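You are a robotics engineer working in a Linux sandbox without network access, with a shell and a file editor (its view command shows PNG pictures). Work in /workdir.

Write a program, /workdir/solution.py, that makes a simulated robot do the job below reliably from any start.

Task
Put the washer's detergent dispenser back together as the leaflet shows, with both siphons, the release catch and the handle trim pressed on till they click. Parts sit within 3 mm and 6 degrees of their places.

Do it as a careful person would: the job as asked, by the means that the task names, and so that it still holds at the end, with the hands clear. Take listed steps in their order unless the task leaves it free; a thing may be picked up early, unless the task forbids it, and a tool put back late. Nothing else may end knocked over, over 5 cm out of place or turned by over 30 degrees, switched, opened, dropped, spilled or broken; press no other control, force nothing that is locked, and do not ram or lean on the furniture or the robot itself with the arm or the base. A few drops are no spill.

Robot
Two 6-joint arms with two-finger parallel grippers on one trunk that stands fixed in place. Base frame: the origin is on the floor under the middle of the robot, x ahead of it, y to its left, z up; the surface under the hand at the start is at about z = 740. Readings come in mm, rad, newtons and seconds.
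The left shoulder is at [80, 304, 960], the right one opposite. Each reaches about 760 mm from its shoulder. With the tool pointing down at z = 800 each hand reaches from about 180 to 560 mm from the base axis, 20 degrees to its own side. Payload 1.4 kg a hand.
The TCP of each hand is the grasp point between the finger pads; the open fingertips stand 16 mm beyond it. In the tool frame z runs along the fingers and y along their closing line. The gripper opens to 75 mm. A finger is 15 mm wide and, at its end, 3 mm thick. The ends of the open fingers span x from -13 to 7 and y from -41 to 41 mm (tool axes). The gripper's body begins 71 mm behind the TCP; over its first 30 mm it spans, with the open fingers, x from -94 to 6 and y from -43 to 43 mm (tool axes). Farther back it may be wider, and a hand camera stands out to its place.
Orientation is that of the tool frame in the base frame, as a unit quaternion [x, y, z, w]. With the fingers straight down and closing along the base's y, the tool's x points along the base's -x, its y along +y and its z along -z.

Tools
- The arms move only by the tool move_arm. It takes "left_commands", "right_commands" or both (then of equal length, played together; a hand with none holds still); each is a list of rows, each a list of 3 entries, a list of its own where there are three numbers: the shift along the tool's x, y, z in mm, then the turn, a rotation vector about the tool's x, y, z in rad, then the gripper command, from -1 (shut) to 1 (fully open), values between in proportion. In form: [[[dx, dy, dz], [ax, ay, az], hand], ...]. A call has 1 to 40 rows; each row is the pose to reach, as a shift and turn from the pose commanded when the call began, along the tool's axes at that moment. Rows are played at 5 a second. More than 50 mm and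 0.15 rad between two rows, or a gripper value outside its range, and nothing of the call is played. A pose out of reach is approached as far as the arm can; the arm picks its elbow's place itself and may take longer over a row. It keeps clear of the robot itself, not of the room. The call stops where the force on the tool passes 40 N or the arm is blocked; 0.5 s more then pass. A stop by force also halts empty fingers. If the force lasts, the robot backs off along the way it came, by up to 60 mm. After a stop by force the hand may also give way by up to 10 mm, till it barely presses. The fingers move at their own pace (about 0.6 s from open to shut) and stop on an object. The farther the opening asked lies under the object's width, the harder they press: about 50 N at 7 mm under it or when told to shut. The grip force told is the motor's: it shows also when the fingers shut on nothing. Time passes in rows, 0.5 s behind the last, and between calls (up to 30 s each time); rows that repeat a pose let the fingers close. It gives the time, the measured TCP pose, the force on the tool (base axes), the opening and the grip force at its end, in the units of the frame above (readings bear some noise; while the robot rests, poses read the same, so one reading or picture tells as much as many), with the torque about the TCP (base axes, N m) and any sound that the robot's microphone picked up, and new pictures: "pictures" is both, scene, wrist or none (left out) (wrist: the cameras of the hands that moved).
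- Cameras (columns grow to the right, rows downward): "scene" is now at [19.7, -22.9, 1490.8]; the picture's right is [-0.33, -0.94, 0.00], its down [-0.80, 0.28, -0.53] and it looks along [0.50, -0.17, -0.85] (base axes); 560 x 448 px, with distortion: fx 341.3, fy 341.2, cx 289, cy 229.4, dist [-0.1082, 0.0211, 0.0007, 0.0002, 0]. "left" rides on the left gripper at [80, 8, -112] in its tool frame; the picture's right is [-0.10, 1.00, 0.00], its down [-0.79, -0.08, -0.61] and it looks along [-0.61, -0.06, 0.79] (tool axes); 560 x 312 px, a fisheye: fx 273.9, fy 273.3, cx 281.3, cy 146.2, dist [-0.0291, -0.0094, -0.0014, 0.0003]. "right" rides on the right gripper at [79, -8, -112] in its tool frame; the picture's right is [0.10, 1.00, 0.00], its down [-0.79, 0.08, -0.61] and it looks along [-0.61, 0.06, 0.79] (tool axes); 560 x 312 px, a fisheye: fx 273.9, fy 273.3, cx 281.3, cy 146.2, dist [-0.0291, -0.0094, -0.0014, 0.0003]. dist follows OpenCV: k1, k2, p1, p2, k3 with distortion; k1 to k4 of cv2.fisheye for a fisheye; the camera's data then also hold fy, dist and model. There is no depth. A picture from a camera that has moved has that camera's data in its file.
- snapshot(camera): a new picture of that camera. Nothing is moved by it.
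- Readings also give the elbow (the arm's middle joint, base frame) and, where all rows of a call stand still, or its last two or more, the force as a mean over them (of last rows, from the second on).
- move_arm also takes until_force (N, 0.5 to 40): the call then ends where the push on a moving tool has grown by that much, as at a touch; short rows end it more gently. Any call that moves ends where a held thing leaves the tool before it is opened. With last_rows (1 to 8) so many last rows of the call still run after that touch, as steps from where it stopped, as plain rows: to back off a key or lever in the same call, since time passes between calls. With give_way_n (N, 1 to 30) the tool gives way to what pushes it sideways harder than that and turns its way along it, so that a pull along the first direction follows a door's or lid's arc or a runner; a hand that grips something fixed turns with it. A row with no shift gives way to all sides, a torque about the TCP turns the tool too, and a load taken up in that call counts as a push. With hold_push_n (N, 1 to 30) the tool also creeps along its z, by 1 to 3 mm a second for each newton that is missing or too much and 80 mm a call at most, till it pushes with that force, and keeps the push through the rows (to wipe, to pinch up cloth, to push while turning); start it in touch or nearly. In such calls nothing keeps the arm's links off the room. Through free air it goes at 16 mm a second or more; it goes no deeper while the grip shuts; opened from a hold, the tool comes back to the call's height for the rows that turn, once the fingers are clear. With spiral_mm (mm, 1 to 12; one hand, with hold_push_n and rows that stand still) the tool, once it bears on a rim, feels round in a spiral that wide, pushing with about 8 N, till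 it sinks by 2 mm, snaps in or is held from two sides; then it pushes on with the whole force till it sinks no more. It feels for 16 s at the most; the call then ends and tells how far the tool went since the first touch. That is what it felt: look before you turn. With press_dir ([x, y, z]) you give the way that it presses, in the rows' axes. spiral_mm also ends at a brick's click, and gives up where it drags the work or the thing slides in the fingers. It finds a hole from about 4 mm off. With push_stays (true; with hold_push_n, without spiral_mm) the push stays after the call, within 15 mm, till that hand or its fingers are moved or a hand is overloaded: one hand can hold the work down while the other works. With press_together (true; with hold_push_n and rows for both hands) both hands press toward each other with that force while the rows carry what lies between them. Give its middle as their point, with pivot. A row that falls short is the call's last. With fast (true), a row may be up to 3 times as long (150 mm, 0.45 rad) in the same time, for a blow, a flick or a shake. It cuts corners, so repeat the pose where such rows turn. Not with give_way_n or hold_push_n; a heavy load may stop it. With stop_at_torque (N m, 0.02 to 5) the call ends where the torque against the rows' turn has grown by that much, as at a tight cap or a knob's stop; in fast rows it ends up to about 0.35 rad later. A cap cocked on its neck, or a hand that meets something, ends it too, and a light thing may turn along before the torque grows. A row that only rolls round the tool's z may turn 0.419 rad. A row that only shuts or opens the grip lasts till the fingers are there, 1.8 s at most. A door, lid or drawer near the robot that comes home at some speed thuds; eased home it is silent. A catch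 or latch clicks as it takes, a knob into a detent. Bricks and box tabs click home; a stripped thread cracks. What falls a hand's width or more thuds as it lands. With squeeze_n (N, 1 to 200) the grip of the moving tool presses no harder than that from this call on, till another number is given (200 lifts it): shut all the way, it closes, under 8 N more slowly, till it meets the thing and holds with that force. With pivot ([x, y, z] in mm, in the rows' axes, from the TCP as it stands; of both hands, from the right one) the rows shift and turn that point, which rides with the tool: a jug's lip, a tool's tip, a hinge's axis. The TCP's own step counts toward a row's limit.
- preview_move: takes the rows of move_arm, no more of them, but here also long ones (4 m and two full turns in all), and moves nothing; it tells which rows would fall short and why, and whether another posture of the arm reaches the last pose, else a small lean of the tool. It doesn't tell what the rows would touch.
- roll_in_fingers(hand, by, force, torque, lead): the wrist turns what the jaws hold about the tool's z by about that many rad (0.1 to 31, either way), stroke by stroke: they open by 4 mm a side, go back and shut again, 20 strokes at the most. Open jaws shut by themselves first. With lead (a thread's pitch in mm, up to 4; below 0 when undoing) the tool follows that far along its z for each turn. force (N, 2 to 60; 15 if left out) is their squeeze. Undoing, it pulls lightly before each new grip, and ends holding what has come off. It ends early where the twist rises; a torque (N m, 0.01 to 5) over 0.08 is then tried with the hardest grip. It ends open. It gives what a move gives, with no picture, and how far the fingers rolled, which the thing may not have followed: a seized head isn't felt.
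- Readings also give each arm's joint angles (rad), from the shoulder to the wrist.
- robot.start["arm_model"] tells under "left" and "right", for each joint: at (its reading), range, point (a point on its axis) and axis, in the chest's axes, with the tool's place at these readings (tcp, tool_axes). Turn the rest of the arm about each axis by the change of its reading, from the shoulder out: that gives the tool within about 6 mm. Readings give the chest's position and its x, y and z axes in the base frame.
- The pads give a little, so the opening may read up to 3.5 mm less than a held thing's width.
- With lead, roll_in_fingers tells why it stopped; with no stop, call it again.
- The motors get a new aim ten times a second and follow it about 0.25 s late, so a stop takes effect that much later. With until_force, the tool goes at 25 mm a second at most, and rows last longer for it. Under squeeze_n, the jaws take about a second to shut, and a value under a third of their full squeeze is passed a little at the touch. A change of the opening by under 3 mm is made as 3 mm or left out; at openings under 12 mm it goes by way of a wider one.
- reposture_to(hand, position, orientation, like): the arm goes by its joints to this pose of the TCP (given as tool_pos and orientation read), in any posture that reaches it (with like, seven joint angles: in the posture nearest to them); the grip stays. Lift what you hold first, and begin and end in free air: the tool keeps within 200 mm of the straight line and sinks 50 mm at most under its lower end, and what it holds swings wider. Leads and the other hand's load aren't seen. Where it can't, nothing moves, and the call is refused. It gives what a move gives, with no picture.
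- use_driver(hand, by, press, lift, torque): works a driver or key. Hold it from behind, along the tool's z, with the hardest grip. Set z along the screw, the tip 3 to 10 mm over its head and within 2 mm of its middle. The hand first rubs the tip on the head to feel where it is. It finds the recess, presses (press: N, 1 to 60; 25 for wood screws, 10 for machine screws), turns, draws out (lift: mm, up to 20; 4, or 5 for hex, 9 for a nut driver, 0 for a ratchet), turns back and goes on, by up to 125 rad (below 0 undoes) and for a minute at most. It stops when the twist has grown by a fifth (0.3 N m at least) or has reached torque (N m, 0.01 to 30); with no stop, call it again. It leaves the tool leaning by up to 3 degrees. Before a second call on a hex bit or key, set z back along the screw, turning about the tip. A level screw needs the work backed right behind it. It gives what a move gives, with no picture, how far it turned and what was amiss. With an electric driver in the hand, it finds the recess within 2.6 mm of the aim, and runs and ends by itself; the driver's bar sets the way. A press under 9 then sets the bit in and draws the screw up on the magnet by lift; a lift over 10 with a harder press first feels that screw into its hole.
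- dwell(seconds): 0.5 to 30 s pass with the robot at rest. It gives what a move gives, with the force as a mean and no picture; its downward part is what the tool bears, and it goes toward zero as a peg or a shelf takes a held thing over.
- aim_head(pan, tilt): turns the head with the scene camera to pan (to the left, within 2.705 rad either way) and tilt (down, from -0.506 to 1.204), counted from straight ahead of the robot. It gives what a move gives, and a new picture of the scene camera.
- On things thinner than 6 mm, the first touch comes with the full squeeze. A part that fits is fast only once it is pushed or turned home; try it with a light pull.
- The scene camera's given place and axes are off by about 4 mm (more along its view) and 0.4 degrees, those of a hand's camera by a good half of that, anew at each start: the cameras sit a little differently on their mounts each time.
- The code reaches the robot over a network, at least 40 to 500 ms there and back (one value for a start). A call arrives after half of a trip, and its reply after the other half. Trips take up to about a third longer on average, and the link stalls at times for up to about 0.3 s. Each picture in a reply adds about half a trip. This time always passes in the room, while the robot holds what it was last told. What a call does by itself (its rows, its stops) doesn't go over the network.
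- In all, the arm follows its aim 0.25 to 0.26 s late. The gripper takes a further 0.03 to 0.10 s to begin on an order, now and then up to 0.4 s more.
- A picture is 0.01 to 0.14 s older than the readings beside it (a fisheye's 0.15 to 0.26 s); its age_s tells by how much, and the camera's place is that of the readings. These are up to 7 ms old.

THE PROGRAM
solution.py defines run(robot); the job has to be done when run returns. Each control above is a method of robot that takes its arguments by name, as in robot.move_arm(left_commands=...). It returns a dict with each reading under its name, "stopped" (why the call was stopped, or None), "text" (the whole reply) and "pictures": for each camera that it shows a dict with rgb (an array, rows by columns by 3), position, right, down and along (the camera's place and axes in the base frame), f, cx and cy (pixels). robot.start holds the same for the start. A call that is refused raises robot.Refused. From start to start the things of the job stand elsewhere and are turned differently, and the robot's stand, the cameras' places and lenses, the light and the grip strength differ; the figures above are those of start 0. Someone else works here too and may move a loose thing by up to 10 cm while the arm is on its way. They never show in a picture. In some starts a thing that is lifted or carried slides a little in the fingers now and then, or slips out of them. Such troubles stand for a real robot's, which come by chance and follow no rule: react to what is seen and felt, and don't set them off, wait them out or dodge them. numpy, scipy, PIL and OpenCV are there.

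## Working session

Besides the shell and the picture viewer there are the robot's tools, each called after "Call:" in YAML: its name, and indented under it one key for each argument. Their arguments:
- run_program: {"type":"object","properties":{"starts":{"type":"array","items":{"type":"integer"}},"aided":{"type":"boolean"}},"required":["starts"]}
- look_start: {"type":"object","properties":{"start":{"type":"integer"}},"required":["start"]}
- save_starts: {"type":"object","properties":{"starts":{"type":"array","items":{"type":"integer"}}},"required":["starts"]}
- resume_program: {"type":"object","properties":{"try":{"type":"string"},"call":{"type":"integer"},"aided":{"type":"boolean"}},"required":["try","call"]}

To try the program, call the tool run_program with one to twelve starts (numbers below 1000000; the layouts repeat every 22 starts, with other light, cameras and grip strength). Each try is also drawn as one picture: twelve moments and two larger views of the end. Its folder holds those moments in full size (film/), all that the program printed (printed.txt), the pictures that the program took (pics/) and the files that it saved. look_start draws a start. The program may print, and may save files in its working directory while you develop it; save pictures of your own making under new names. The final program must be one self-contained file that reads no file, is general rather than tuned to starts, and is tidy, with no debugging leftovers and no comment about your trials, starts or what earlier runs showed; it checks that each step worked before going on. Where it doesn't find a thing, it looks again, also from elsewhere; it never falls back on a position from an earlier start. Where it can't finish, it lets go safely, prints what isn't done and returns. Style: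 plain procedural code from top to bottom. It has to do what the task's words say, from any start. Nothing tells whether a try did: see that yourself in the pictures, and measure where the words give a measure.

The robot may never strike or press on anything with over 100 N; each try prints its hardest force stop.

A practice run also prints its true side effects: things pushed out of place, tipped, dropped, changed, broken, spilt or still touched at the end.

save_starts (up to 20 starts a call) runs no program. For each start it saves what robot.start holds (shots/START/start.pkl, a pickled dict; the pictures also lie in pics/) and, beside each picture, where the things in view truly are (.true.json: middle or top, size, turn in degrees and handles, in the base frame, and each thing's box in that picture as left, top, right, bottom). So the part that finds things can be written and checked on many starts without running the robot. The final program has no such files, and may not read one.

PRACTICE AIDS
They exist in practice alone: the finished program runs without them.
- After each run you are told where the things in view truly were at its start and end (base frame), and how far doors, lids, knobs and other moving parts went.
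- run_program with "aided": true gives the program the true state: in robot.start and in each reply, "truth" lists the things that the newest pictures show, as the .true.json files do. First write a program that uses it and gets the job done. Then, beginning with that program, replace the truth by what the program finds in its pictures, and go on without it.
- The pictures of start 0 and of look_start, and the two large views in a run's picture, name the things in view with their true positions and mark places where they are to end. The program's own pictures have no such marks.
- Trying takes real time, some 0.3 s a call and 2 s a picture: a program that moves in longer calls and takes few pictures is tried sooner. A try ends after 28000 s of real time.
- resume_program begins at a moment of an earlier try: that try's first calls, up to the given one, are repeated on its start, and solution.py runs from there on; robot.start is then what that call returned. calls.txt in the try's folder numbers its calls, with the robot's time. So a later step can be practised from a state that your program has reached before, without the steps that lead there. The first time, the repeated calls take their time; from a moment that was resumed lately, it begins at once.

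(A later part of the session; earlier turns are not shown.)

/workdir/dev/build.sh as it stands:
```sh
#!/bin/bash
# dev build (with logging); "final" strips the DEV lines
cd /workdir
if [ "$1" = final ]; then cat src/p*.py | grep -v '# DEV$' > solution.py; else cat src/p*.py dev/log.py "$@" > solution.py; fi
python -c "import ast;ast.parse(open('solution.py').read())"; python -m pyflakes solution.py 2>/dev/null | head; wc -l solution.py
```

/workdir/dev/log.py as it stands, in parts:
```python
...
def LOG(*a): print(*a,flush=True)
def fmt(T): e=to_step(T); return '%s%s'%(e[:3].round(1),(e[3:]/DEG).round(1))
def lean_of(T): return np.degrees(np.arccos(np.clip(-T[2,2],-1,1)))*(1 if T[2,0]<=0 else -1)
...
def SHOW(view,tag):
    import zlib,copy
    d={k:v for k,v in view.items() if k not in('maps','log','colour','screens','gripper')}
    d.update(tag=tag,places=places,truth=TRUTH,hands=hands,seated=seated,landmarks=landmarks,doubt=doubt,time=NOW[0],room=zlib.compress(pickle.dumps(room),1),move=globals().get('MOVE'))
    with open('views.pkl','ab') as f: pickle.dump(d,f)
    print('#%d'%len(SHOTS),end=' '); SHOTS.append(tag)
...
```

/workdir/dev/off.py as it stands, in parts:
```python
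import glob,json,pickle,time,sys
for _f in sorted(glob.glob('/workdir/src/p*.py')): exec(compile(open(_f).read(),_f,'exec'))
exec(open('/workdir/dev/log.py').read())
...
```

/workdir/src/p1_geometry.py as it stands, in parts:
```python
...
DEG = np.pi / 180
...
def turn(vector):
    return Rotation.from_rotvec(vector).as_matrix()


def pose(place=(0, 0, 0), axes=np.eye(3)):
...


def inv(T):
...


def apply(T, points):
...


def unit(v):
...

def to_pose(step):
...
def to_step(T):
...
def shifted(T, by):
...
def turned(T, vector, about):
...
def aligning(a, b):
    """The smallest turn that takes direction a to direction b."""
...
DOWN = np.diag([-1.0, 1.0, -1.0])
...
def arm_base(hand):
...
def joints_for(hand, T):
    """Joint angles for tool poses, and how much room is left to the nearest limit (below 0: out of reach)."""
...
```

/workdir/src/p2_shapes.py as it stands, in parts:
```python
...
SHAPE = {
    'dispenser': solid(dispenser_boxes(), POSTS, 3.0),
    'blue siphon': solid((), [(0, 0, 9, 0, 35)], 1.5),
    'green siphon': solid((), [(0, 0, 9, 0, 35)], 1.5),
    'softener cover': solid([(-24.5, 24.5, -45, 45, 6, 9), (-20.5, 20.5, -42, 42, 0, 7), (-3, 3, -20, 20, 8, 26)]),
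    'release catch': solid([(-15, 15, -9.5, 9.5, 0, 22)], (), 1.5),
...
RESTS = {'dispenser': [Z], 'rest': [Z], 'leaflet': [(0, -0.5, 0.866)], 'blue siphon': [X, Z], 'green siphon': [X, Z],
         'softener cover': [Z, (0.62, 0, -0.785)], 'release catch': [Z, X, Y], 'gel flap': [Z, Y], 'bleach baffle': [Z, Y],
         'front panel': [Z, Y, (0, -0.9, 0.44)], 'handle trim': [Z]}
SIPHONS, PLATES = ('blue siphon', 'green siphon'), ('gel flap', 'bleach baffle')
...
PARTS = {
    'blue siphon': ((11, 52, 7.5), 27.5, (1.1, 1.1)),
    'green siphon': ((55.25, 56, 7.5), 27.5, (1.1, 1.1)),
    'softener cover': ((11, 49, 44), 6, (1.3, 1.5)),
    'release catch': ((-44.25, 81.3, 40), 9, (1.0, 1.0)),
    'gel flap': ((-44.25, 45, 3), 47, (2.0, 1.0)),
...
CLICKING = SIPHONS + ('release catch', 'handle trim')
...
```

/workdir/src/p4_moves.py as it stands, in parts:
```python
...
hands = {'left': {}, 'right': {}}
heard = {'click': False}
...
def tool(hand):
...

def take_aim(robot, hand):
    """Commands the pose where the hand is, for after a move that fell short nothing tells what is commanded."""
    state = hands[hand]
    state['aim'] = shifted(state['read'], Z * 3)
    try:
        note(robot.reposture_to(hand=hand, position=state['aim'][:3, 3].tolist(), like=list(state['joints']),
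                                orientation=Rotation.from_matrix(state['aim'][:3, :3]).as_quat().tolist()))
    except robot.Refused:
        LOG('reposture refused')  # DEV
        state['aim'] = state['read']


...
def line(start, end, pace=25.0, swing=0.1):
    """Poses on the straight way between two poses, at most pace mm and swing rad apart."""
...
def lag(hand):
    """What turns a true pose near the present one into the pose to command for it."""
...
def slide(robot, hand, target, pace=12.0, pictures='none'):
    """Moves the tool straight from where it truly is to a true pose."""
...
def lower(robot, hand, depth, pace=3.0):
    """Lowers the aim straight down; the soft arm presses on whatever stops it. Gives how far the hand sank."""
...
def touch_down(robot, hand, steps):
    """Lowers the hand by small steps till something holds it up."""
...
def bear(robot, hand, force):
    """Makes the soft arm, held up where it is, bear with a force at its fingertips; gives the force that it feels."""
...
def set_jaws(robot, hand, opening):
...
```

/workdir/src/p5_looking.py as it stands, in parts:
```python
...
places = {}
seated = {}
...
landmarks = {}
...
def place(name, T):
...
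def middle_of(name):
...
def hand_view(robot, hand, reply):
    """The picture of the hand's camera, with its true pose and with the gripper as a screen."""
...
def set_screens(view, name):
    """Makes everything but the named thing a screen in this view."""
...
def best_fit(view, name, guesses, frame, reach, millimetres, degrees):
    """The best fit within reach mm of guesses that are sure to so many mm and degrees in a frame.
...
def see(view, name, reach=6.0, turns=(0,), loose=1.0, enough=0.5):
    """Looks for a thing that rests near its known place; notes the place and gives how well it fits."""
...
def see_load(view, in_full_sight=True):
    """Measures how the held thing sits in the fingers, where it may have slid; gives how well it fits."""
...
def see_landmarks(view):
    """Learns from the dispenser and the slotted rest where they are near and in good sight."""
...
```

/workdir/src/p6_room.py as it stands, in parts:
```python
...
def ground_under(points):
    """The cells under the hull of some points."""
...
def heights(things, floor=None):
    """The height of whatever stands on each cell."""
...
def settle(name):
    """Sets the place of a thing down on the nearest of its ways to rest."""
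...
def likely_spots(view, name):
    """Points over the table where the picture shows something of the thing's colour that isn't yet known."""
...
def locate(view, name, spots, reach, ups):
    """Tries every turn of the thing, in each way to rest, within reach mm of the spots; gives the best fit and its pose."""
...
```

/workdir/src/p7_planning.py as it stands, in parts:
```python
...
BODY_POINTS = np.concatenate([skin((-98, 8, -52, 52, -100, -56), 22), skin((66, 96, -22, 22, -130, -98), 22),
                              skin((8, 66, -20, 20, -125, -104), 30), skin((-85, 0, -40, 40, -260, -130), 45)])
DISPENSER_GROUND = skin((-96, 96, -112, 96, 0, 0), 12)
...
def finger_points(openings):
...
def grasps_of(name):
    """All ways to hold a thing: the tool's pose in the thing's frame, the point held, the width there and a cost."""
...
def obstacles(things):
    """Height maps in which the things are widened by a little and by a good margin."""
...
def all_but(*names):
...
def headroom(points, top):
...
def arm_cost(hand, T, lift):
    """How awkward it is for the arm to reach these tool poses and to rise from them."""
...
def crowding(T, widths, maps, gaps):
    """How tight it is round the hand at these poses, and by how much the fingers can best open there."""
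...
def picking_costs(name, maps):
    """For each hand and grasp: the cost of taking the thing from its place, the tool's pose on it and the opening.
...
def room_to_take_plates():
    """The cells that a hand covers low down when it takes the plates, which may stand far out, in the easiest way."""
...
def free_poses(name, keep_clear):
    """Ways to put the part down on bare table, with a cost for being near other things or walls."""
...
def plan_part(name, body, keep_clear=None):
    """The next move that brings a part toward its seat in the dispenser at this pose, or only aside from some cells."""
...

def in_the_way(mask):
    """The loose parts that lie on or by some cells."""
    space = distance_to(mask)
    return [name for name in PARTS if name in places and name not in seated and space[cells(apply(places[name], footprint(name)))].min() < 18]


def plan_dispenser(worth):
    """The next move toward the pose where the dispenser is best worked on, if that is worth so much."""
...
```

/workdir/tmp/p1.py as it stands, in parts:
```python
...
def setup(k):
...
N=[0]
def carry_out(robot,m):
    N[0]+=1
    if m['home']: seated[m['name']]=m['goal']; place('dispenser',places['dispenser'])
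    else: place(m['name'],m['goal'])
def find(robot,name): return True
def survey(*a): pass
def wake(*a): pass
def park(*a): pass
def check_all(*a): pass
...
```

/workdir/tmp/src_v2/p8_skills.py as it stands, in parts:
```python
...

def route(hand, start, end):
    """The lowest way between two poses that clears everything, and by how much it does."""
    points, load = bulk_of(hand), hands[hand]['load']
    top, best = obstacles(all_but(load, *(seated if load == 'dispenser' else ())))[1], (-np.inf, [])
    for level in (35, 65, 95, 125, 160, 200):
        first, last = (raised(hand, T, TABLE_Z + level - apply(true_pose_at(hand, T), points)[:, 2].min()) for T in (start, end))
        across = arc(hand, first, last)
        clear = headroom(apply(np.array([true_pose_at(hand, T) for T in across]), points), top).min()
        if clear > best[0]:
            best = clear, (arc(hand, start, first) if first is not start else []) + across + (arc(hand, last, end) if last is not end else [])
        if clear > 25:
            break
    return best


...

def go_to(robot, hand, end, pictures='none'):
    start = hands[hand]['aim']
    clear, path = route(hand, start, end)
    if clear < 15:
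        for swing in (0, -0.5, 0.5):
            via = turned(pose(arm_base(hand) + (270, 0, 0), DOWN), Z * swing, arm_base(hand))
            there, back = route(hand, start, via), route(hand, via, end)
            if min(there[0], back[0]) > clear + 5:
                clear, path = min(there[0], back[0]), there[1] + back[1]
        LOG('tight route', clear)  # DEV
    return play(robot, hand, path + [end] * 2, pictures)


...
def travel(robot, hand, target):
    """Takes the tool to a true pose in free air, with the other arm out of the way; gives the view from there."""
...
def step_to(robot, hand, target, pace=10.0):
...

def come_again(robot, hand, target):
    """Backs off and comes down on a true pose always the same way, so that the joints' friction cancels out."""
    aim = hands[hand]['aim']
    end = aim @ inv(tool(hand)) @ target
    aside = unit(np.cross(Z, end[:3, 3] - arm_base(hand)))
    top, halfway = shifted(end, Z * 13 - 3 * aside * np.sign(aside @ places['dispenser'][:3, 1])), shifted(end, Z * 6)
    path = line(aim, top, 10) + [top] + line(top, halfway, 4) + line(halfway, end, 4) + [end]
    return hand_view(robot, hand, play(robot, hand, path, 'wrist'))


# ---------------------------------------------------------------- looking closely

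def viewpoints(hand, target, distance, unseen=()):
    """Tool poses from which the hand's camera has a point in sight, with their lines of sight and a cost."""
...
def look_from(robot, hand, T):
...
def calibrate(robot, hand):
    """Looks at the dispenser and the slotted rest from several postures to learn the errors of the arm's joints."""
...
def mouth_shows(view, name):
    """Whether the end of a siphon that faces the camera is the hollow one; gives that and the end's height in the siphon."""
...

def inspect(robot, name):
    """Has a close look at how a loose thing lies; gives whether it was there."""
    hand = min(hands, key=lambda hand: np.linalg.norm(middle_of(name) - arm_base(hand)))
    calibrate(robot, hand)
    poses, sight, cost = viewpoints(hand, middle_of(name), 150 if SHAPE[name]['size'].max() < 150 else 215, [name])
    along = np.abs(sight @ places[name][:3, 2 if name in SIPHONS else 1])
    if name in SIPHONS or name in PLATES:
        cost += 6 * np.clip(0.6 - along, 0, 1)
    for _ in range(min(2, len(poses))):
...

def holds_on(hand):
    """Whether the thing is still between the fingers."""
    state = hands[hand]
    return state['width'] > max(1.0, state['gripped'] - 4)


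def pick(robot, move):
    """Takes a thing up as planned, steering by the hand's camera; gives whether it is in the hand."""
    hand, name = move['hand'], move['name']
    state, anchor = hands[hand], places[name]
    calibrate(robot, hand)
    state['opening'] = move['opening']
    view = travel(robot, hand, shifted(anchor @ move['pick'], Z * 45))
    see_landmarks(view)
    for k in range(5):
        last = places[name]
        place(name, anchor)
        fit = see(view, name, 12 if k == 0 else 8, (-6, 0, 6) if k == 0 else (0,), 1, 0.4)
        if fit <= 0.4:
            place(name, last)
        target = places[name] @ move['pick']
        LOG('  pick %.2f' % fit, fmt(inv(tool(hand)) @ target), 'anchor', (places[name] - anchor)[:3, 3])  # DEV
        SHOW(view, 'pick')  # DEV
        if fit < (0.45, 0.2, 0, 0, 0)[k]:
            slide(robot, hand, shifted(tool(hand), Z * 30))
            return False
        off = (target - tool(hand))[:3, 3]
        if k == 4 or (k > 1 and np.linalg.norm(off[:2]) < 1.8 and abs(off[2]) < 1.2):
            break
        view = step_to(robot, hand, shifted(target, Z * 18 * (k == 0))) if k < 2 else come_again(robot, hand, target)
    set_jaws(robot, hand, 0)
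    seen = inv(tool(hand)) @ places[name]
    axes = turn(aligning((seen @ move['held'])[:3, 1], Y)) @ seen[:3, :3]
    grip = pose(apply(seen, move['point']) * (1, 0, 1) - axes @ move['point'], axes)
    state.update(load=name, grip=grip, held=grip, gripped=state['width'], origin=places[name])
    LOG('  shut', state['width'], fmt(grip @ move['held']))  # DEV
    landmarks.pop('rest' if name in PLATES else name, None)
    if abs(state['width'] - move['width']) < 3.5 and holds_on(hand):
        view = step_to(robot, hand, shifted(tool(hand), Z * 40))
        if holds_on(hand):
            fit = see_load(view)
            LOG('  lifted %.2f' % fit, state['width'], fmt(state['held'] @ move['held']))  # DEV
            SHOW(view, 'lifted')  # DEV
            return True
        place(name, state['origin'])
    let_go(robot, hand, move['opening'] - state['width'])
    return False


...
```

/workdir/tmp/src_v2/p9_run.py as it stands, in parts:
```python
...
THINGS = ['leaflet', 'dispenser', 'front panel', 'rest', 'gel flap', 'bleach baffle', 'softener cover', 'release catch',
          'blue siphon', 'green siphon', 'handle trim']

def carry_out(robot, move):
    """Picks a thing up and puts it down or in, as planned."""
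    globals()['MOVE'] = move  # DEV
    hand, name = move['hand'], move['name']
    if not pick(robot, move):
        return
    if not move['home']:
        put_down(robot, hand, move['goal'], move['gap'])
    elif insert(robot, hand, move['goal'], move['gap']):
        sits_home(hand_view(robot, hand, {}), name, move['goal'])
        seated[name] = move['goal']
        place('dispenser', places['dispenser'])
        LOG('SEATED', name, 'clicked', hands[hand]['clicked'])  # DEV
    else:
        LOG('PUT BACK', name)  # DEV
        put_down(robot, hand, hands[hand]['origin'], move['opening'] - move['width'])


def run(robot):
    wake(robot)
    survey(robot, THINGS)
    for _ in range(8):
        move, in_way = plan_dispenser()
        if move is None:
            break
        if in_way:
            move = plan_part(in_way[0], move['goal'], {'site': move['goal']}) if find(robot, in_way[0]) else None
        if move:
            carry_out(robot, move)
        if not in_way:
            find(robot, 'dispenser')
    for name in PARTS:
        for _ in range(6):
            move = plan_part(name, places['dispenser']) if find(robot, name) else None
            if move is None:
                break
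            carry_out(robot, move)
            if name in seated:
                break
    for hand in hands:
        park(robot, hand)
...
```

```bash
cd /workdir && cat > dev/ed.py <<'E'
def sub(f,a,b,n=1):
    f=glob.glob('/workdir/src/%s*'%f)[0]; s=open(f).read(); assert s.count(a)>=1,(f,a); open(f,'w').write(s.replace(a,b) if n==0 else s.replace(a,b,n))
def between(f,a,b,new):
    f=glob.glob('/workdir/src/%s*'%f)[0]; s=open(f).read(); i=s.index(a); j=s.index(b,i) if b else len(s); open(f,'w').write(s[:i]+new+s[j:])
import glob
E
python - <<'E'
exec(open('dev/ed.py').read())
sub('p4',"            take_aim(robot, hand)\n            break\n","            take_aim(robot, hand)\n            return dict(reply, pictures={})\n")
sub('p7',"def in_the_way(mask):",'''def plan_laying_by(hand):
    """A free place where the hand can put down what it holds, and the gap that the fingers can open by there."""
    state = hands[hand]
    poses, costs = free_poses(state['load'], room_to_take_plates())
    T = shifted(poses, Z * 2) @ inv(state['held'])
    tight, gap = crowding(T, np.full(len(T), state['width']), obstacles(all_but(state['load'])), (8, 16, 24))
    costs = costs + tight + arm_cost(hand, T, 45)
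    return (poses[costs.argmin()], gap[costs.argmin()]) if np.isfinite(costs).any() else (state['origin'], 8)


def in_the_way(mask):''')
f='p8'
sub(f,'def route(hand, start, end):\n    """The lowest way between two poses that clears everything, and by how much it does."""','def route(hand, start, end, lowest):\n    """The lowest way between two poses that clears everything, and by how much it does."""')
sub(f,"for level in (35, 65, 95, 125, 160, 200):","for level in np.arange(lowest, 220, 32):")
between(f,"def go_to(","def park(",'''def has_lost(hand):
    """Whether the thing that the hand took up has left its fingers."""
    state = hands[hand]
    return bool(state['load']) and state['width'] < max(1.0, state['gripped'] - 4)


def go_to(robot, hand, end, pictures='none'):
    """Takes the hand through the free air to a pose as its motors read it, higher up if it is held up on the way."""
    state = hands[hand]
    for lowest in (35, 130):
        start = state['aim']
        clear, path = route(hand, start, end, lowest)
        for swing in (0, -0.5, 0.5) if clear < 15 else ():
            via = turned(pose(arm_base(hand) + (270, 0, 0), DOWN), Z * swing, arm_base(hand))
            there, back = route(hand, start, via, lowest), route(hand, via, end, lowest)
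            if min(there[0], back[0]) > clear + 5:
                clear, path = min(there[0], back[0]), there[1] + back[1]
        LOG('tight route', clear) if clear < 15 else None  # DEV
        reply = play(robot, hand, path + [end] * 2, pictures)
        if not state['short'] or has_lost(hand) or np.linalg.norm((state['read'] - end)[:3, 3]) < 25:
            break
    return reply


''')
between(f,"def come_again(","# ---------------------------------------------------------------- looking closely",'''def come_again(robot, hand, end):
    """Backs off and comes down to a commanded pose always the same way, so that the joints' friction cancels out."""
    aim = hands[hand]['aim']
    aside = unit(np.cross(Z, end[:3, 3] - arm_base(hand)))
    clear = shifted(aim, Z * max(0, end[2, 3] + 3 - aim[2, 3]))
    top, halfway = shifted(end, Z * 13 - 3 * aside * np.sign(aside @ places['dispenser'][:3, 1])), shifted(end, Z * 6)
    path = line(aim, clear, 10) + line(clear, top, 10) + [top] + line(top, halfway, 4) + line(halfway, end, 4) + [end]
    return hand_view(robot, hand, play(robot, hand, path, 'wrist'))


''')
between(f,"def inspect(","def survey(",'''def is_over_dispenser(name):
    x, y, _ = apply(inv(places['dispenser']), middle_of(name)) if name in PARTS and 'dispenser' in places else np.full(3, np.inf)
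    return abs(x) < 78 and -112 < y < 95


def recognise(view, name):
    """Finds a loose thing near its known place, however it lies; gives how well it fits and its pose."""
    if is_over_dispenser(name):
        fit = see(view, name, 10, (-8, 0, 8), 3)
        if fit > 0.62:
            return fit, places[name]
    fit, T = locate(view, name, [middle_of(name)], 25, [places[name][2, :3]])
    if fit < 0.85:
        spots = [middle_of(name)] + [spot for spot in likely_spots(view, name)[:3] if np.linalg.norm(spot - middle_of(name)) < 160]
        other = locate(view, name, spots[:1 if fit > 0.7 else 4], 30, RESTS[name])
        fit, T = other if other[0] > fit + 0.08 else (fit, T)
    return fit, T


def inspect(robot, name, rounds=3):
    """Has a close look at how a loose thing lies; gives whether it was there."""
    hand = min(hands, key=lambda hand: np.linalg.norm(middle_of(name) - arm_base(hand)))
    calibrate(robot, hand)
    poses, sight, cost = viewpoints(hand, middle_of(name), 150 if SHAPE[name]['size'].max() < 150 else 215, [name])
    along = np.abs(sight @ places[name][:3, 2 if name in SIPHONS else 1])
    if name in SIPHONS or name in PLATES:
        cost += 6 * np.clip(0.6 - along, 0, 1)
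    for _ in range(min(2, len(poses))):
        k = cost.argmin()
        cost += 2 * (sight @ sight[k] > 0.85)
        view, before = look_from(robot, hand, poses[k]), places[name]
        fit, T = recognise(view, name)
        LOG('inspect', name, hand, '%.2f' % fit, apply(T, SHAPE[name]['middle']), T[2, :3])  # DEV
        if fit < 0.62:
            SHOW(view, 'unseen')  # DEV
            continue
        place(name, T)
        SHOW(view, 'inspect')  # DEV
        if name == 'dispenser':
            see(view, name, 8, (0,), 2)
        if is_over_dispenser(name):
            return True
        if name in SIPHONS:
            hollow, end = mouth_shows(view, name)
            if hollow != (end == 0):
                place(name, T @ pose((0, 0, 35), turn(X * np.pi)))
        settle(name)
        moved = np.linalg.norm(middle_of(name) - apply(before, SHAPE[name]['middle']))
        if rounds > 1 and (moved > 35 or abs(T[:3, 2] @ before[:3, 2]) < 0.87):
            return inspect(robot, name, rounds - 1)
        for other in all_but(name, 'leaflet', 'dispenser', 'rest', *seated):
            if np.linalg.norm(middle_of(other) - middle_of(name)) < 60 + SHAPE[other]['size'].max() / 2:
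                see(view, other, 14, (-5, 0, 5), 2, 0.7)
                settle(other)
        return True
    return False


''')
between(f,"def holds_on(",None,'''def pick(robot, move):
    """Takes a thing up as planned, steering by the hand's camera; gives whether it is in the hand."""
    hand, name = move['hand'], move['name']
    state, anchor = hands[hand], places[name]
    calibrate(robot, hand)
    state['opening'], back = move['opening'], unit(Z - (anchor @ move['pick'])[:3, 2])
    view = travel(robot, hand, shifted(anchor @ move['pick'], back * 45))
    see_landmarks(view)
    for k in range(5):
        last = places[name]
        place(name, anchor)
        fit = see(view, name, 12 if k == 0 else 8, (-6, 0, 6) if k == 0 else (0,), 1, 0.4)
        if fit <= 0.4:
            place(name, last)
        target = places[name] @ move['pick']
        LOG('  pick %.2f' % fit, fmt(inv(tool(hand)) @ target), 'anchor', (places[name] - anchor)[:3, 3])  # DEV
        SHOW(view, 'pick')  # DEV
        if fit < (0.45, 0.2, 0, 0, 0)[k]:
            slide(robot, hand, shifted(tool(hand), Z * 30))
            return False
        off = (target - tool(hand))[:3, 3]
        if k == 4 or (k > 1 and np.linalg.norm(off[:2]) < 1.8 and abs(off[2]) < 1.2):
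            break
        view = step_to(robot, hand, shifted(target, back * 18 * (k == 0))) if k < 2 else come_again(robot, hand, lag(hand) @ target)
    set_jaws(robot, hand, 0)
    seen = inv(tool(hand)) @ places[name]
    axes = turn(aligning((seen @ move['held'])[:3, 1], Y)) @ seen[:3, :3]
    grip = pose(apply(seen, move['point']) * (1, 0, 1) - axes @ move['point'], axes)
    state.update(load=name, grip=grip, held=grip, gripped=state['width'], origin=places[name])
    LOG('  shut', state['width'], fmt(grip @ move['held']))  # DEV
    landmarks.pop('rest' if name in PLATES else name, None)
    if abs(state['width'] - move['width']) < 3.5 and not has_lost(hand):
        view = step_to(robot, hand, shifted(tool(hand), Z * (PARTS[name][1] + 15 if is_over_dispenser(name) else 40)))
        if not has_lost(hand):
            fit = see_load(view)
            LOG('  lifted %.2f' % fit, state['width'], fmt(state['held'] @ move['held']))  # DEV
            SHOW(view, 'lifted')  # DEV
            return True
        place(name, state['origin'])
    let_go(robot, hand, move['opening'] - state['width'])
    return False


def let_go(robot, hand, gap):
    """Opens the fingers by a gap and draws the hand straight up; gives the view from there."""
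    state = hands[hand]
    set_jaws(robot, hand, min(state['width'] + gap + 1.5, 75))
    state['load'] = None
    return step_to(robot, hand, shifted(tool(hand), Z * 45))


def put_down(robot, hand, goal, gap):
    """Stands the held thing on the table at a pose."""
    state = hands[hand]
    name = state['load']
    if not has_lost(hand):
        view = travel(robot, hand, shifted(goal, Z * 30) @ inv(state['held']))
    if not has_lost(hand):
        fit = see_load(view)
        LOG('  over spot %.2f' % fit, state['width'], fmt(state['held'] @ inv(state['grip'])))  # DEV
        SHOW(view, 'over')  # DEV
        slide(robot, hand, shifted(goal, Z * 16) @ inv(state['held']))
        slide(robot, hand, shifted(goal, Z * 4) @ inv(state['held']), 4)
        touch_down(robot, hand, 6)
        LOG('  down', fmt(inv(goal) @ tool(hand) @ state['held']))  # DEV
        place(name, tool(hand) @ state['held'])
        lower(robot, hand, -4)
    LOG('LOST', name, state['width']) if has_lost(hand) else None  # DEV
    view = let_go(robot, hand, gap)
    SHOW(view, 'put')  # DEV
    settle(name)


# ---------------------------------------------------------------- fitting

OFFSET_STEP = 0.25
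OFFSETS = (np.moveaxis(np.indices((73, 73)), 0, -1) - 36) * OFFSET_STEP


def off_seat(hand, seat):
    """How far the held part is from its seat, along the dispenser's axes."""
    return (inv(places['dispenser']) @ tool(hand) @ hands[hand]['held'] - seat)[:3, 3]


def tool_over(hand, seat, offset):
    return places['dispenser'] @ shifted(seat, offset) @ inv(hands[hand]['held'])


def finger_room(hand, seat):
    """How far the fingers stay above everything when the part is home as it sits in the hand now."""
    state, T = hands[hand], tool_over(hand, seat, (0, 0, 0))
    clear = headroom(apply(T, finger_points(state['width'] + 3)), heights(all_but(state['load'])))
    LOG('    finger room', clear, arm_cost(hand, T, 0)) if clear < 0 else None  # DEV
    return clear if np.isfinite(arm_cost(hand, T, 0)) else -np.inf


def see_dispenser(view, reach):
    """Measures the dispenser, and by its panel once that is on, as the trim goes there; gives whether it is in its place."""
    fit = see(view, 'dispenser', reach, (-3, 0, 3) if reach > 4 else (0,), 2)
    if fit <= 0.5 and reach < 14:
        fit = see(view, 'dispenser', 14, (-4, 0, 4), 2)
    if 'front panel' in seated and see(view, 'front panel', 6, (0,), 1, 0.65) > 0.65:
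        place('dispenser', places['front panel'] @ inv(seated['front panel']))
        fit += 0.3
    view['fit'] = fit  # DEV
    return fit > 0.5


def see_both(view, seat, reach=4.0):
    """Measures the held part and the dispenser; gives whether both are still there."""
    hand = view['hand']
    if has_lost(hand):
        return False
    found = see_dispenser(view, reach)
    fit = see_load(view, off_seat(hand, seat)[2] > PARTS[hands[hand]['load']][1] - 4)
    LOG('  ins %.2f %.2f' % (view['fit'], fit), off_seat(hand, seat), to_step(inv(places['dispenser'] @ seat) @ tool(hand) @ hands[hand]['held'])[3:] / DEG, 'hand', hands[hand]['width'], fmt(hands[hand]['held'] @ inv(hands[hand]['grip'])))  # DEV
    SHOW(view, 'ins')  # DEV
    return found


def likeliest_spot(landings, sunk, error, sight, play):
    """Where the guide most likely is, given where the part came down so far and where it sank.

    Pictures err mostly along the line of sight, so an error in the guide's height also tells of one sideways.
    """
    away = OFFSETS - 0.7 * np.clip(error, -4, 4) * sight[:2] / max(sight[2], 60)
    along, across = away @ unit(sight[:2]), away @ unit(np.cross(Z, sight)[:2])
    odds = sum(share / (a * b) * np.exp(-0.5 * ((along / a) ** 2 + (across / b) ** 2)) for share, a, b in ((0.8, 1.9, 1.0), (0.2, 3.5, 2.5)))
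    for landing, sank in zip(landings, sunk):
        slips_in = 0.01 + 0.92 / (1 + np.exp(5 * (np.linalg.norm((OFFSETS - landing[:2]) / play, axis=-1) - 1)))
        odds = odds * (slips_in if sank else 1 - slips_in)
    odds = cv2.GaussianBlur(odds, (0, 0), sigmaX=0.7 * play[1] / OFFSET_STEP, sigmaY=0.7 * play[0] / OFFSET_STEP)
    return OFFSETS[np.unravel_index(odds.argmax(), odds.shape)]


def seek(robot, hand, seat, view):
    """Taps the part lightly on its guide, spot by spot, till it sinks onto it; gives whether it did."""
    state = hands[hand]
    _, entry, play = PARTS[state['load']]
    landings, spot, level, tries, drop = [], np.zeros(2), entry - 2.0, 0, 0.55 * min(entry, 8)
    while len(landings) < 30:
        if not see_both(view, seat) or finger_room(hand, seat) < -3 - 0.3 * entry:
            break
        hover, trim, tries = off_seat(hand, seat), lag(hand), tries + 1
        if tries > 3 or (np.linalg.norm(hover[:2] - spot) < 0.3 + 0.4 * tries + 0.6 * bool(landings) and hover[2] < max(level, entry) + 8):
            lower(robot, hand, hover[2] - level + 5)
            if level - 5.5 < off_seat(hand, seat)[2] < level - 1 + 3 * (not landings):
                lower(robot, hand, 4)
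            landed = off_seat(hand, seat)
            LOG('  tap', spot, landed, 'level %.1f' % level)  # DEV
            if landed[2] < level - drop:
                return True
            landings.append((hover + landed) / 2 * (1, 1, 0) + Z * landed[2])
            tops = np.array(landings)[:, 2]
            top = np.median(tops[tops > tops.max() - 2.5])
            sight = (inv(places['dispenser']) @ view['pose'])[:3, 3] - seat[:3, 3] - Z * entry
            level, tries = max(top, entry - 2 - len(landings)), 0
            spot = likeliest_spot(landings, tops < level - drop, (top - entry) * (top > entry - 3.5), sight, play)
        view = come_again(robot, hand, trim @ tool_over(hand, seat, (*spot, max(level, entry) + 5)))
    return False


def press(robot, hand, most, travel_left):
    """Presses straight down, harder and harder and with a little sway, till it clicks or gives way; then eases off."""
    state = hands[hand]
    start, first, aside = state['aim'], state['read'][:3, 3], np.zeros(3)
    for k, newtons in enumerate(np.arange(5, most + 6, 2.5)):
        if heard['click']:
            break
        sway = 1.5 * np.array([np.cos(2.4 * k), np.sin(2.4 * k), 0])
        felt = bear(robot, hand, aside + sway - Z * newtons)
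        aside += 0.5 * (felt + sway) * (1, 1, 0)
        moved = state['read'][:3, 3] - first
        LOG('  press %.0f' % newtons, felt, moved, heard['click'])  # DEV
        if state['short'] or felt[2] > most or -moved[2] > travel_left + 0.25 * newtons or np.linalg.norm(moved[:2]) > 8:
            break
    if not state['short']:
        eased = shifted(start, state['read'][:3, 3] - first)
        play(robot, hand, line(state['aim'], eased, 8) + [eased] * 2)


def insert(robot, hand, seat):
    """Brings the held part down its guide in the dispenser; gives whether it got there."""
    name, entry = hands[hand]['load'], PARTS[hands[hand]['load']][1]
    standoff = -Y * 6 * (name == 'front panel')
    for attempt in range(2):
        view = travel(robot, hand, tool_over(hand, seat, standoff + Z * (entry + 25)))
        see_landmarks(view)
        if see_both(view, seat, 14):
            break
        if has_lost(hand) or attempt:
            return False
        survey(robot, ['dispenser'])
        if 'dispenser' not in places or finger_room(hand, seat) == -np.inf:
            return False
    landmarks.pop('dispenser', None)
    heard['click'] = False
    if seek(robot, hand, seat, step_to(robot, hand, tool_over(hand, seat, standoff + Z * (entry + 5)))):
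        slide(robot, hand, shifted(tool(hand), -places['dispenser'][:3, 2] * off_seat(hand, seat)[2]), 4)
        touch_down(robot, hand, 4)
        if off_seat(hand, seat)[2] > 4.5 and finger_room(hand, seat) > 0:
            press(robot, hand, 8, off_seat(hand, seat)[2])
            touch_down(robot, hand, 3)
        see_both(hand_view(robot, hand, {}), seat)
        off = off_seat(hand, seat)
        if not has_lost(hand) and off[2] < max(5, 0.5 * entry) and np.linalg.norm(off[:2]) < 6:
            if name in CLICKING and finger_room(hand, seat) > -1:
                press(robot, hand, 28, 3)
            lower(robot, hand, -5)
            return True
    slide(robot, hand, shifted(tool(hand), Z * max(10, entry + 20 - off_seat(hand, seat)[2])), 6)
    return False


def press_on_top(robot, hand, name, seat):
    """Presses a part that sits on its guide home with the shut fingertips."""
    set_jaws(robot, hand, 0)
    axes, view = tool(hand)[:3, :3], hand_view(robot, hand, {})
    for height in (20, 8, 8):
        see_dispenser(view, 6)
        target = pose(apply(places['dispenser'] @ seat, Z * (SHAPE[name]['size'][2] + height)) - axes @ (1, 0, 16), axes)
        view = come_again(robot, hand, lag(hand) @ target)
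    SHOW(view, 'top')  # DEV
    touch_down(robot, hand, 6)
    press(robot, hand, 33, 3)
    lower(robot, hand, -5)
    return step_to(robot, hand, shifted(tool(hand), Z * 50))


def see_on_seat(view, name, seat):
    """Looks for a part on its seat, then above it and askew; gives how well it fits and whether it is home."""
    home = places['dispenser'] @ seat
    set_screens(view, name)
    frame = pose(apply(home, SHAPE[name]['middle']))
    T, fit, _ = best_fit(view, name, [home], frame, 5, (1.7, 1.7, 1), (0.4, 0.4, 5))
    for lift in np.arange(3, PARTS[name][1] + 4, 6) if fit < 0.75 else ():
        other, better, _ = best_fit(view, name, [shifted(home, Z * lift)], frame, 8, (3, 3, 3), (4, 4, 6))
        if better > max(fit + 0.2, 0.6):
            T, fit = other, better - 0.1
    place(name, T)
    off = to_step(inv(home) @ T)
    LOG('  home? %s %.2f' % (name, fit), fmt(to_pose(off)))  # DEV
    SHOW(view, 'home')  # DEV
    return fit, np.linalg.norm(off[:2]) < 5.5 and off[2] < 3.5 and np.linalg.norm(off[3:]) < 6 * DEG


def sits_home(robot, hand, view, name, seat):
    """Whether the part is seen on its seat, in this view or else in others; its place is noted as it is seen."""
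    poses, sight, cost = viewpoints(hand, apply(places['dispenser'] @ seat, SHAPE[name]['middle']), 170, [name, 'dispenser'])
    for attempt in range(3):
        fit, home = see_on_seat(view, name, seat) if see_dispenser(view, 8) else (0, False)
        if (home and fit > 0.55 - 0.1 * attempt) or (attempt and fit > 0.6) or attempt == 2 or not len(poses):
            return home and fit > 0.3
        k = cost.argmin()
        cost += 2 * (sight @ sight[k] > 0.85)
        view = look_from(robot, hand, poses[k])


def make_fast(robot, hand, seat, gap):
    """Lets go of the part in its guide and sees to it that it is home; gives whether it is."""
    name = hands[hand]['load']
    place(name, places['dispenser'] @ seat)
    view = let_go(robot, hand, gap)
    if name not in CLICKING:
        return sits_home(robot, hand, view, name, seat)
    for _ in range(2):
        if not heard['click']:
            view = press_on_top(robot, hand, name, seat)
    if see_dispenser(view, 8):
        see_on_seat(view, name, seat)
    return heard['click']


''')
between('p9',"def carry_out(",None,'''def carry_out(robot, move):
    """Picks a thing up and puts it down or in, as planned."""
    globals()['MOVE'] = move  # DEV
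    hand, name = move['hand'], move['name']
    if not pick(robot, move):
        return
    if not move['home']:
        put_down(robot, hand, move['goal'], move['gap'])
    elif not insert(robot, hand, move['goal']):
        LOG('PUT BACK', name)  # DEV
        put_down(robot, hand, *plan_laying_by(hand))
    elif make_fast(robot, hand, move['goal'], move['gap']):
        seated[name] = move['goal']
        place('dispenser', places['dispenser'])
        LOG('SEATED', name, 'clicked', heard['click'], 't=%.0f' % NOW[0])  # DEV


def move_aside(robot, name, cells_wanted, body):
    move = plan_part(name, body, cells_wanted) if find(robot, name) else None
    if move:
        carry_out(robot, move)
    return move is not None


def arrange_dispenser(robot, worth):
    """Stands the dispenser where the hands can best work on it, if that is worth so much; gives whether anything was moved."""
    moved = False
    for _ in range(8):
        move = plan_dispenser(worth) if 'dispenser' in places else None
        if move is None:
            break
        site = ground_under(apply(move['goal'], DISPENSER_GROUND))
        in_way = [name for name in in_the_way(site) if not is_over_dispenser(name)]
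        if not in_way:
            carry_out(robot, move)
            find(robot, 'dispenser')
            worth = max(worth, 1.5)
        elif not move_aside(robot, in_way[0], site, move['goal']):
            break
        moved = True
    return moved


def fit_part(robot, name):
    """Brings a part home, making room first where it has to; gives whether it is home."""
    for _ in range(12):
        if name in seated or not find(robot, name) or not ('dispenser' in places or find(robot, 'dispenser')):
            break
        move = plan_part(name, places['dispenser'])
        if move:
            carry_out(robot, move)
            continue
        needed = room_to_take_plates()
        in_way = [other for other in in_the_way(needed) if other not in PLATES] if name in PLATES else []
        if not (move_aside(robot, in_way[0], needed, places['dispenser']) if in_way else arrange_dispenser(robot, 5)):
            break
    return name in seated


def check_all(robot):
    """Looks whether the parts that don't click have stayed on their seats; those that haven't count as loose again."""
    hand = min(hands, key=lambda hand: np.linalg.norm(middle_of('dispenser') - arm_base(hand)))
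    poses, _, cost = viewpoints(hand, middle_of('dispenser'), 215, ['dispenser', *PARTS])
    for name in [name for name in seated if name not in CLICKING and len(poses)]:
        if not sits_home(robot, hand, look_from(robot, hand, poses[cost.argmin()]), name, seated[name]):
            del seated[name]


def run(robot):
    wake(robot)
    survey(robot, THINGS)
    arrange_dispenser(robot, 0)
    if all(fit_part(robot, name) for name in PARTS):
        check_all(robot)
        for name in PARTS:
            fit_part(robot, name)
    for hand in hands:
        park(robot, hand)
    undone = [name for name in PARTS if name not in seated]
    print('Not fitted: ' + ', '.join(undone) if undone else 'The dispenser is together.')
    LOG('t=%.0f' % NOW[0], '\\n' + '.' * 2600)  # DEV
''')
E
dev/build.sh; sed -i 's/^for _f in sorted/for _f in sorted/' dev/off.py; (python tmp/p1.py 0 18 > tmp/pa.txt 2>&1 &) ; python tmp/p1.py 17 3 > tmp/pb.txt 2>&1; sleep 20; cat tmp/pa.txt tmp/pb.txt | grep -v '^\.\.\.' | cut -c1-150
```

```text
1815 solution.py
== layout 0
work pose: stay 69.0 move 28.5 there 26.9
right w4+24 lean 10->10 skew 0 roll 58->74 m 0.41 0.62 to [ 520. -280.] up [0. 0. 1.] yaw -70 gap 24
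work pose: stay 26.9 move 28.4 there 26.9
plan blue siphon 6.0 right w18+24 lean 0->0 skew 0 roll -18->0 m 0.91 0.81 to [ 400. -504.] up [1. 0. 0.] yaw 59 gap 24
plan blue siphon 4.7 right w18+24 lean 49->-39 skew 0 roll 0->48 m 0.38 0.58 to [ 295. -495.] up [0. 0. 1.] yaw -30 gap 24
plan blue siphon 1.5 right w18+24 lean 9->9 skew 0 roll -97->-23 m 0.36 0.62 to SEAT up [0. 0. 1.] yaw -70 gap 9
plan green siphon 6.5 right w18+24 lean 20->20 skew 0 roll 8->109 m 1.04 0.15 to [286. -30.] up [1. 0. 0.] yaw -150 gap 24
plan green siphon 4.6 right w18+24 lean 49->-39 skew 0 roll -95->48 m 0.39 0.58 to [ 295. -495.] up [0. 0. 1.] yaw -30 gap 24
plan green siphon 1.4 right w18+24 lean 9->9 skew 0 roll -97->-25 m 0.36 0.84 to SEAT up [0. 0. 1.] yaw -70 gap 9
plan softener cover 0.1 right w6+24 lean 0->0 skew 0 roll -22->61 m 0.63 0.40 to SEAT up [0. 0. 1.] yaw -70 gap 9
plan release catch 2.0 right w30+24 lean -10->-10 skew 0 roll 70->-107 m 0.82 0.19 to SEAT up [-0. -0.  1.] yaw 109 gap 9
plan gel flap 6.0 left w22+24 lean 50->50 skew 0 roll 11->25 m 0.23 1.07 to [ 340. -180.] up [0. 0. 1.] yaw -30 gap 24
plan gel flap 0.7 right w4+24 lean 19->19 skew 0 roll -37->-20 m 0.75 0.51 to SEAT up [0. 0. 1.] yaw -70 gap 9
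plan bleach baffle 5.7 right w22+24 lean 60->60 skew 0 roll 19->-98 m 0.28 0.34 to [ 295. -495.] up [0. 0. 1.] yaw 30 gap 24
plan bleach baffle 0.0 right w4+24 lean 0->0 skew 0 roll 17->-19 m 0.84 0.56 to SEAT up [-0. -0.  1.] yaw 109 gap 9
plan front panel 0.3 right w16+24 lean 0->0 skew 0 roll -54->-4 m 0.53 0.43 to SEAT up [0. 0. 1.] yaw -70 gap 9
plan handle trim 1.4 right w16+24 lean 10->9 skew 0 roll -61->-4 m 0.92 0.70 to SEAT up [-0. -0.  1.] yaw 109 gap 9
The dispenser is together.
t=0 
moves 15 54s
== layout 18
work pose: stay 73.2 move 35.7 there 32.8
right w4+24 lean 0->0 skew 0 roll -92->-64 m 0.31 0.59 to [400. -40.] up [0. 0. 1.] yaw -70 gap 24
plan blue siphon 6.1 right w18+24 lean 0->0 skew 0 roll -52->-90 m 0.96 0.48 to [ 475. -378.] up [1. 0. 0.] yaw 0 gap 24
work pose: stay 73.2 move 33.7 there 32.2
right w4+24 lean 0->0 skew 0 roll -92->-64 m 0.31 0.59 to [400. -40.] up [0. 0. 1.] yaw -70 gap 24
work pose: stay 32.2 move 33.7 there 32.2
plan blue siphon 4.6 right w18+24 lean 49->-39 skew 0 roll 103->64 m 0.26 0.68 to [ 295. -360.] up [0. 0. 1.] yaw -30 gap 24
plan blue siphon 1.2 right w18+24 lean 0->0 skew 0 roll -64->9 m 0.66 0.64 to SEAT up [0. 0. 1.] yaw -70 gap 9
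plan green siphon 6.0 right w18+24 lean 0->0 skew 0 roll -12->-90 m 0.90 0.48 to [ 475. -378.] up [1. 0. 0.] yaw 0 gap 24
plan green siphon 4.4 right w18+24 lean 49->-39 skew 0 roll 103->-21 m 0.26 0.35 to [ 295. -360.] up [0. 0. 1.] yaw 120 gap 24
plan green siphon 1.1 right w18+24 lean 10->9 skew 0 roll 43->10 m 0.60 1.03 to SEAT up [-0.  0.  1.] yaw -160 gap 9
plan softener cover 2.2 right w6+24 lean -30->-30 skew 0 roll -3->82 m 0.64 0.63 to SEAT up [0. 0. 1.] yaw -70 gap 9
plan release catch 1.3 right w30+24 lean 0->0 skew 0 roll 23->-78 m 0.96 0.55 to SEAT up [0. 0. 1.] yaw -70 gap 9
plan gel flap inf NO MOVE
plan front panel 3.5 left w16+24 lean -30->-30 skew 0 roll 107->-95 m 0.15 0.38 to [571. 222.] up [0. 0. 1.] yaw 149 gap 24
plan gel flap inf NO MOVE
work pose: stay 15.5 move 16.6 there 15.1
Not fitted: gel flap, bleach baffle, front panel, handle trim
t=0 
moves 10 70s
== layout 17
work pose: stay 197.6 move 37.0 there 33.4
left w4+24 lean 50->50 skew 0 roll -6->-15 m 0.16 1.24 to [ 400. -160.] up [0. 0. 1.] yaw -70 gap 24
work pose: stay 27.6 move 29.0 there 27.6
plan blue siphon 5.6 right w18+24 lean 0->0 skew 0 roll -50->96 m 0.39 0.37 to [ 439. -390.] up [1. 0. 0.] yaw 149 gap 24
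plan blue siphon 4.3 right w18+24 lean 49->-39 skew 0 roll -96->66 m 0.37 0.75 to [ 385. -450.] up [0. 0. 1.] yaw -30 gap 24
plan blue siphon 1.1 right w18+24 lean 0->0 skew 0 roll -77->-5 m 0.70 0.77 to SEAT up [0. 0. 1.] yaw -70 gap 9
plan green siphon 5.5 right w18+24 lean 0->0 skew 0 roll 5->100 m 0.43 0.31 to [ 529. -390.] up [1. 0. 0.] yaw 149 gap 24
plan green siphon 4.2 right w18+24 lean 49->-39 skew 0 roll -86->-90 m 0.54 0.49 to [ 520. -450.] up [0. 0. 1.] yaw 180 gap 24
plan green siphon 1.0 right w18+24 lean 9->9 skew 0 roll 70->-7 m 0.48 0.93 to SEAT up [0. 0. 1.] yaw -70 gap 9
plan softener cover 0.1 right w6+24 lean 0->0 skew 0 roll -54->77 m 0.63 0.70 to SEAT up [0. 0. 1.] yaw -70 gap 9
plan release catch 1.2 right w30+24 lean 0->0 skew 0 roll -48->-93 m 0.61 0.43 to SEAT up [-0. -0.  1.] yaw 109 gap 9
plan gel flap inf NO MOVE
plan front panel 2.2 left w16+24 lean 10->10 skew 0 roll 23->-22 m 0.35 0.74 to [ 244. -135.] up [0. 0. 1.] yaw 0 gap 24
plan gel flap inf NO MOVE
work pose: stay 19.1 move 19.8 there 18.1
Not fitted: gel flap, bleach baffle, front panel, handle trim
t=0 
moves 10 91s
== layout 3
work pose: stay 184.4 move 22.4 there 17.9
left w4+24 lean 40->40 skew 0 roll 32->-23 m 0.16 0.97 to [370. -40.] up [0. 0. 1.] yaw -70 gap 24
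plan blue siphon 4.9 left w18+24 lean 49->-39 skew 0 roll -35->-39 m 0.91 0.62 to [295. 360.] up [0. 0. 1.] yaw 30 gap 24
work pose: stay 184.4 move 18.4 there 16.2
right w4+24 lean 30->30 skew 0 roll 22->-25 m 0.25 0.97 to [370.  -0.] up [0. 0. 1.] yaw 70 gap 24
work pose: stay 15.5 move 16.4 there 15.0
plan blue siphon 1.3 left w18+24 lean 0->0 skew 0 roll -64->15 m 0.66 0.58 to SEAT up [0. 0. 1.] yaw 70 gap 9
plan green siphon 6.1 right w18+24 lean 0->0 skew 0 roll 49->-79 m 0.71 0.56 to [ 295. -332.] up [1. 0. 0.] yaw 0 gap 24
plan green siphon 4.9 left w18+24 lean 49->-39 skew 0 roll -17->-90 m 0.45 0.49 to [430. 450.] up [0. 0. 1.] yaw 0 gap 24
plan green siphon 1.6 left w18+24 lean 9->10 skew 0 roll 65->14 m 0.86 0.66 to SEAT up [-0. -0.  1.] yaw -110 gap 9
plan softener cover 0.3 right w6+24 lean 10->10 skew 0 roll 70->-23 m 0.65 0.46 to SEAT up [0. 0. 1.] yaw 70 gap 9
plan release catch 1.6 right w30+24 lean 10->10 skew 0 roll -58->-16 m 0.99 0.37 to SEAT up [0. 0. 1.] yaw 70 gap 9
plan gel flap 0.0 left w4+24 lean 0->0 skew 0 roll -90->18 m 0.47 0.68 to SEAT up [0. 0. 1.] yaw 70 gap 9
plan bleach baffle 0.2 left w4+24 lean 9->10 skew 0 roll 94->19 m 0.40 0.49 to SEAT up [-0. -0.  1.] yaw -110 gap 9
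plan front panel 0.6 left w16+24 lean 10->10 skew 0 roll 64->35 m 0.33 0.59 to SEAT up [0. 0. 1.] yaw 70 gap 9
plan handle trim 6.8 right w16+25 lean 41->40 skew 26 roll 47->46 m 0.11 0.81 to [ 430. -405.] up [0. 0. 1.] yaw 30 gap 24
plan handle trim 1.1 right w16+24 lean 0->0 skew 0 roll 39->50 m 0.80 0.71 to SEAT up [0. 0. 1.] yaw 70 gap 9
The dispenser is together.
t=0 
moves 13 63s
```

```bash
cd /workdir && cat > tmp/g10.py <<'E'
__name__='x'; exec(open('/workdir/tmp/p1.py').read())
for k in (17,18):
    setup(k); n='gel flap'
    for o in ('front panel','dispenser'): places.pop(o)
    g=grasps_of(n); T=places[n]@g['tool']; maps=obstacles(all_but(n))
    print(k,np.isfinite(picking_costs(n,maps)[0]).sum())
    for i in np.nonzero((g['width']==22)&(T[:,2,2]>-.6)&(T[:,2,2]<-.1))[0]:
        m=[joints_for('left',shifted(T[i],Z*h))[1] for h in (0,20,40,55)]
        if max(m)>-.2: print('lean %d'%lean_of(T[i]),np.array(m),'body %.0f'%headroom(apply(T[i],BODY_POINTS),maps[1]),'fing %.0f'%headroom(apply(T[i],finger_points(30)),maps[0]),'depth %.1f'%(inv(g['tool'][i])@np.r_[g['point'][i],1])[2])
E
python tmp/g10.py
```

```text
17 2
lean 80 [0.23 0.25 0.27 0.27] body -13 fing 35 depth 14.0
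lean 80 [0.21 0.23 0.25 0.26] body -14 fing 34 depth 11.5
lean 80 [0.19 0.21 0.23 0.24] body -14 fing 34 depth 9.0
lean 80 [0.17 0.19 0.21 0.21] body -14 fing 34 depth 6.0
lean 70 [0.1  0.1  0.1  0.09] body 10 fing 35 depth 14.0
lean 70 [0.08 0.09 0.08 0.08] body 9 fing 34 depth 11.5
lean 70 [0.06 0.07 0.07 0.06] body 8 fing 33 depth 9.0
lean 70 [0.04 0.04 0.04 0.04] body 7 fing 33 depth 6.0
lean 60 [-0.13 -0.14 -0.16 -0.17] body 35 fing 35 depth 14.0
lean 60 [-0.15 -0.16 -0.17 -0.19] body 34 fing 34 depth 11.5
lean 60 [-0.16 -0.17 -0.19 -0.2 ] body 32 fing 32 depth 9.0
lean 60 [-0.18 -0.19 -0.21 -0.22] body 31 fing 33 depth 6.0
18 4
lean 80 [0.31 0.33 0.35 0.36] body -13 fing 35 depth 14.0
lean 80 [0.29 0.31 0.33 0.34] body -14 fing 34 depth 11.5
lean 80 [0.26 0.29 0.31 0.31] body -14 fing 34 depth 9.0
lean 80 [0.24 0.26 0.28 0.29] body -14 fing 34 depth 6.0
lean 70 [0.17 0.18 0.18 0.17] body 10 fing 35 depth 14.0
lean 70 [0.15 0.16 0.16 0.15] body 9 fing 34 depth 11.5
lean 70 [0.13 0.14 0.14 0.13] body 8 fing 33 depth 9.0
lean 70 [0.1  0.11 0.11 0.1 ] body 7 fing 32 depth 6.0
lean 60 [-0.07 -0.08 -0.09 -0.11] body 35 fing 35 depth 14.0
lean 60 [-0.09 -0.09 -0.11 -0.13] body 34 fing 34 depth 11.5
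lean 60 [-0.11 -0.11 -0.13 -0.14] body 32 fing 32 depth 9.0
lean 60 [-0.13 -0.14 -0.15 -0.17] body 31 fing 31 depth 6.0
```

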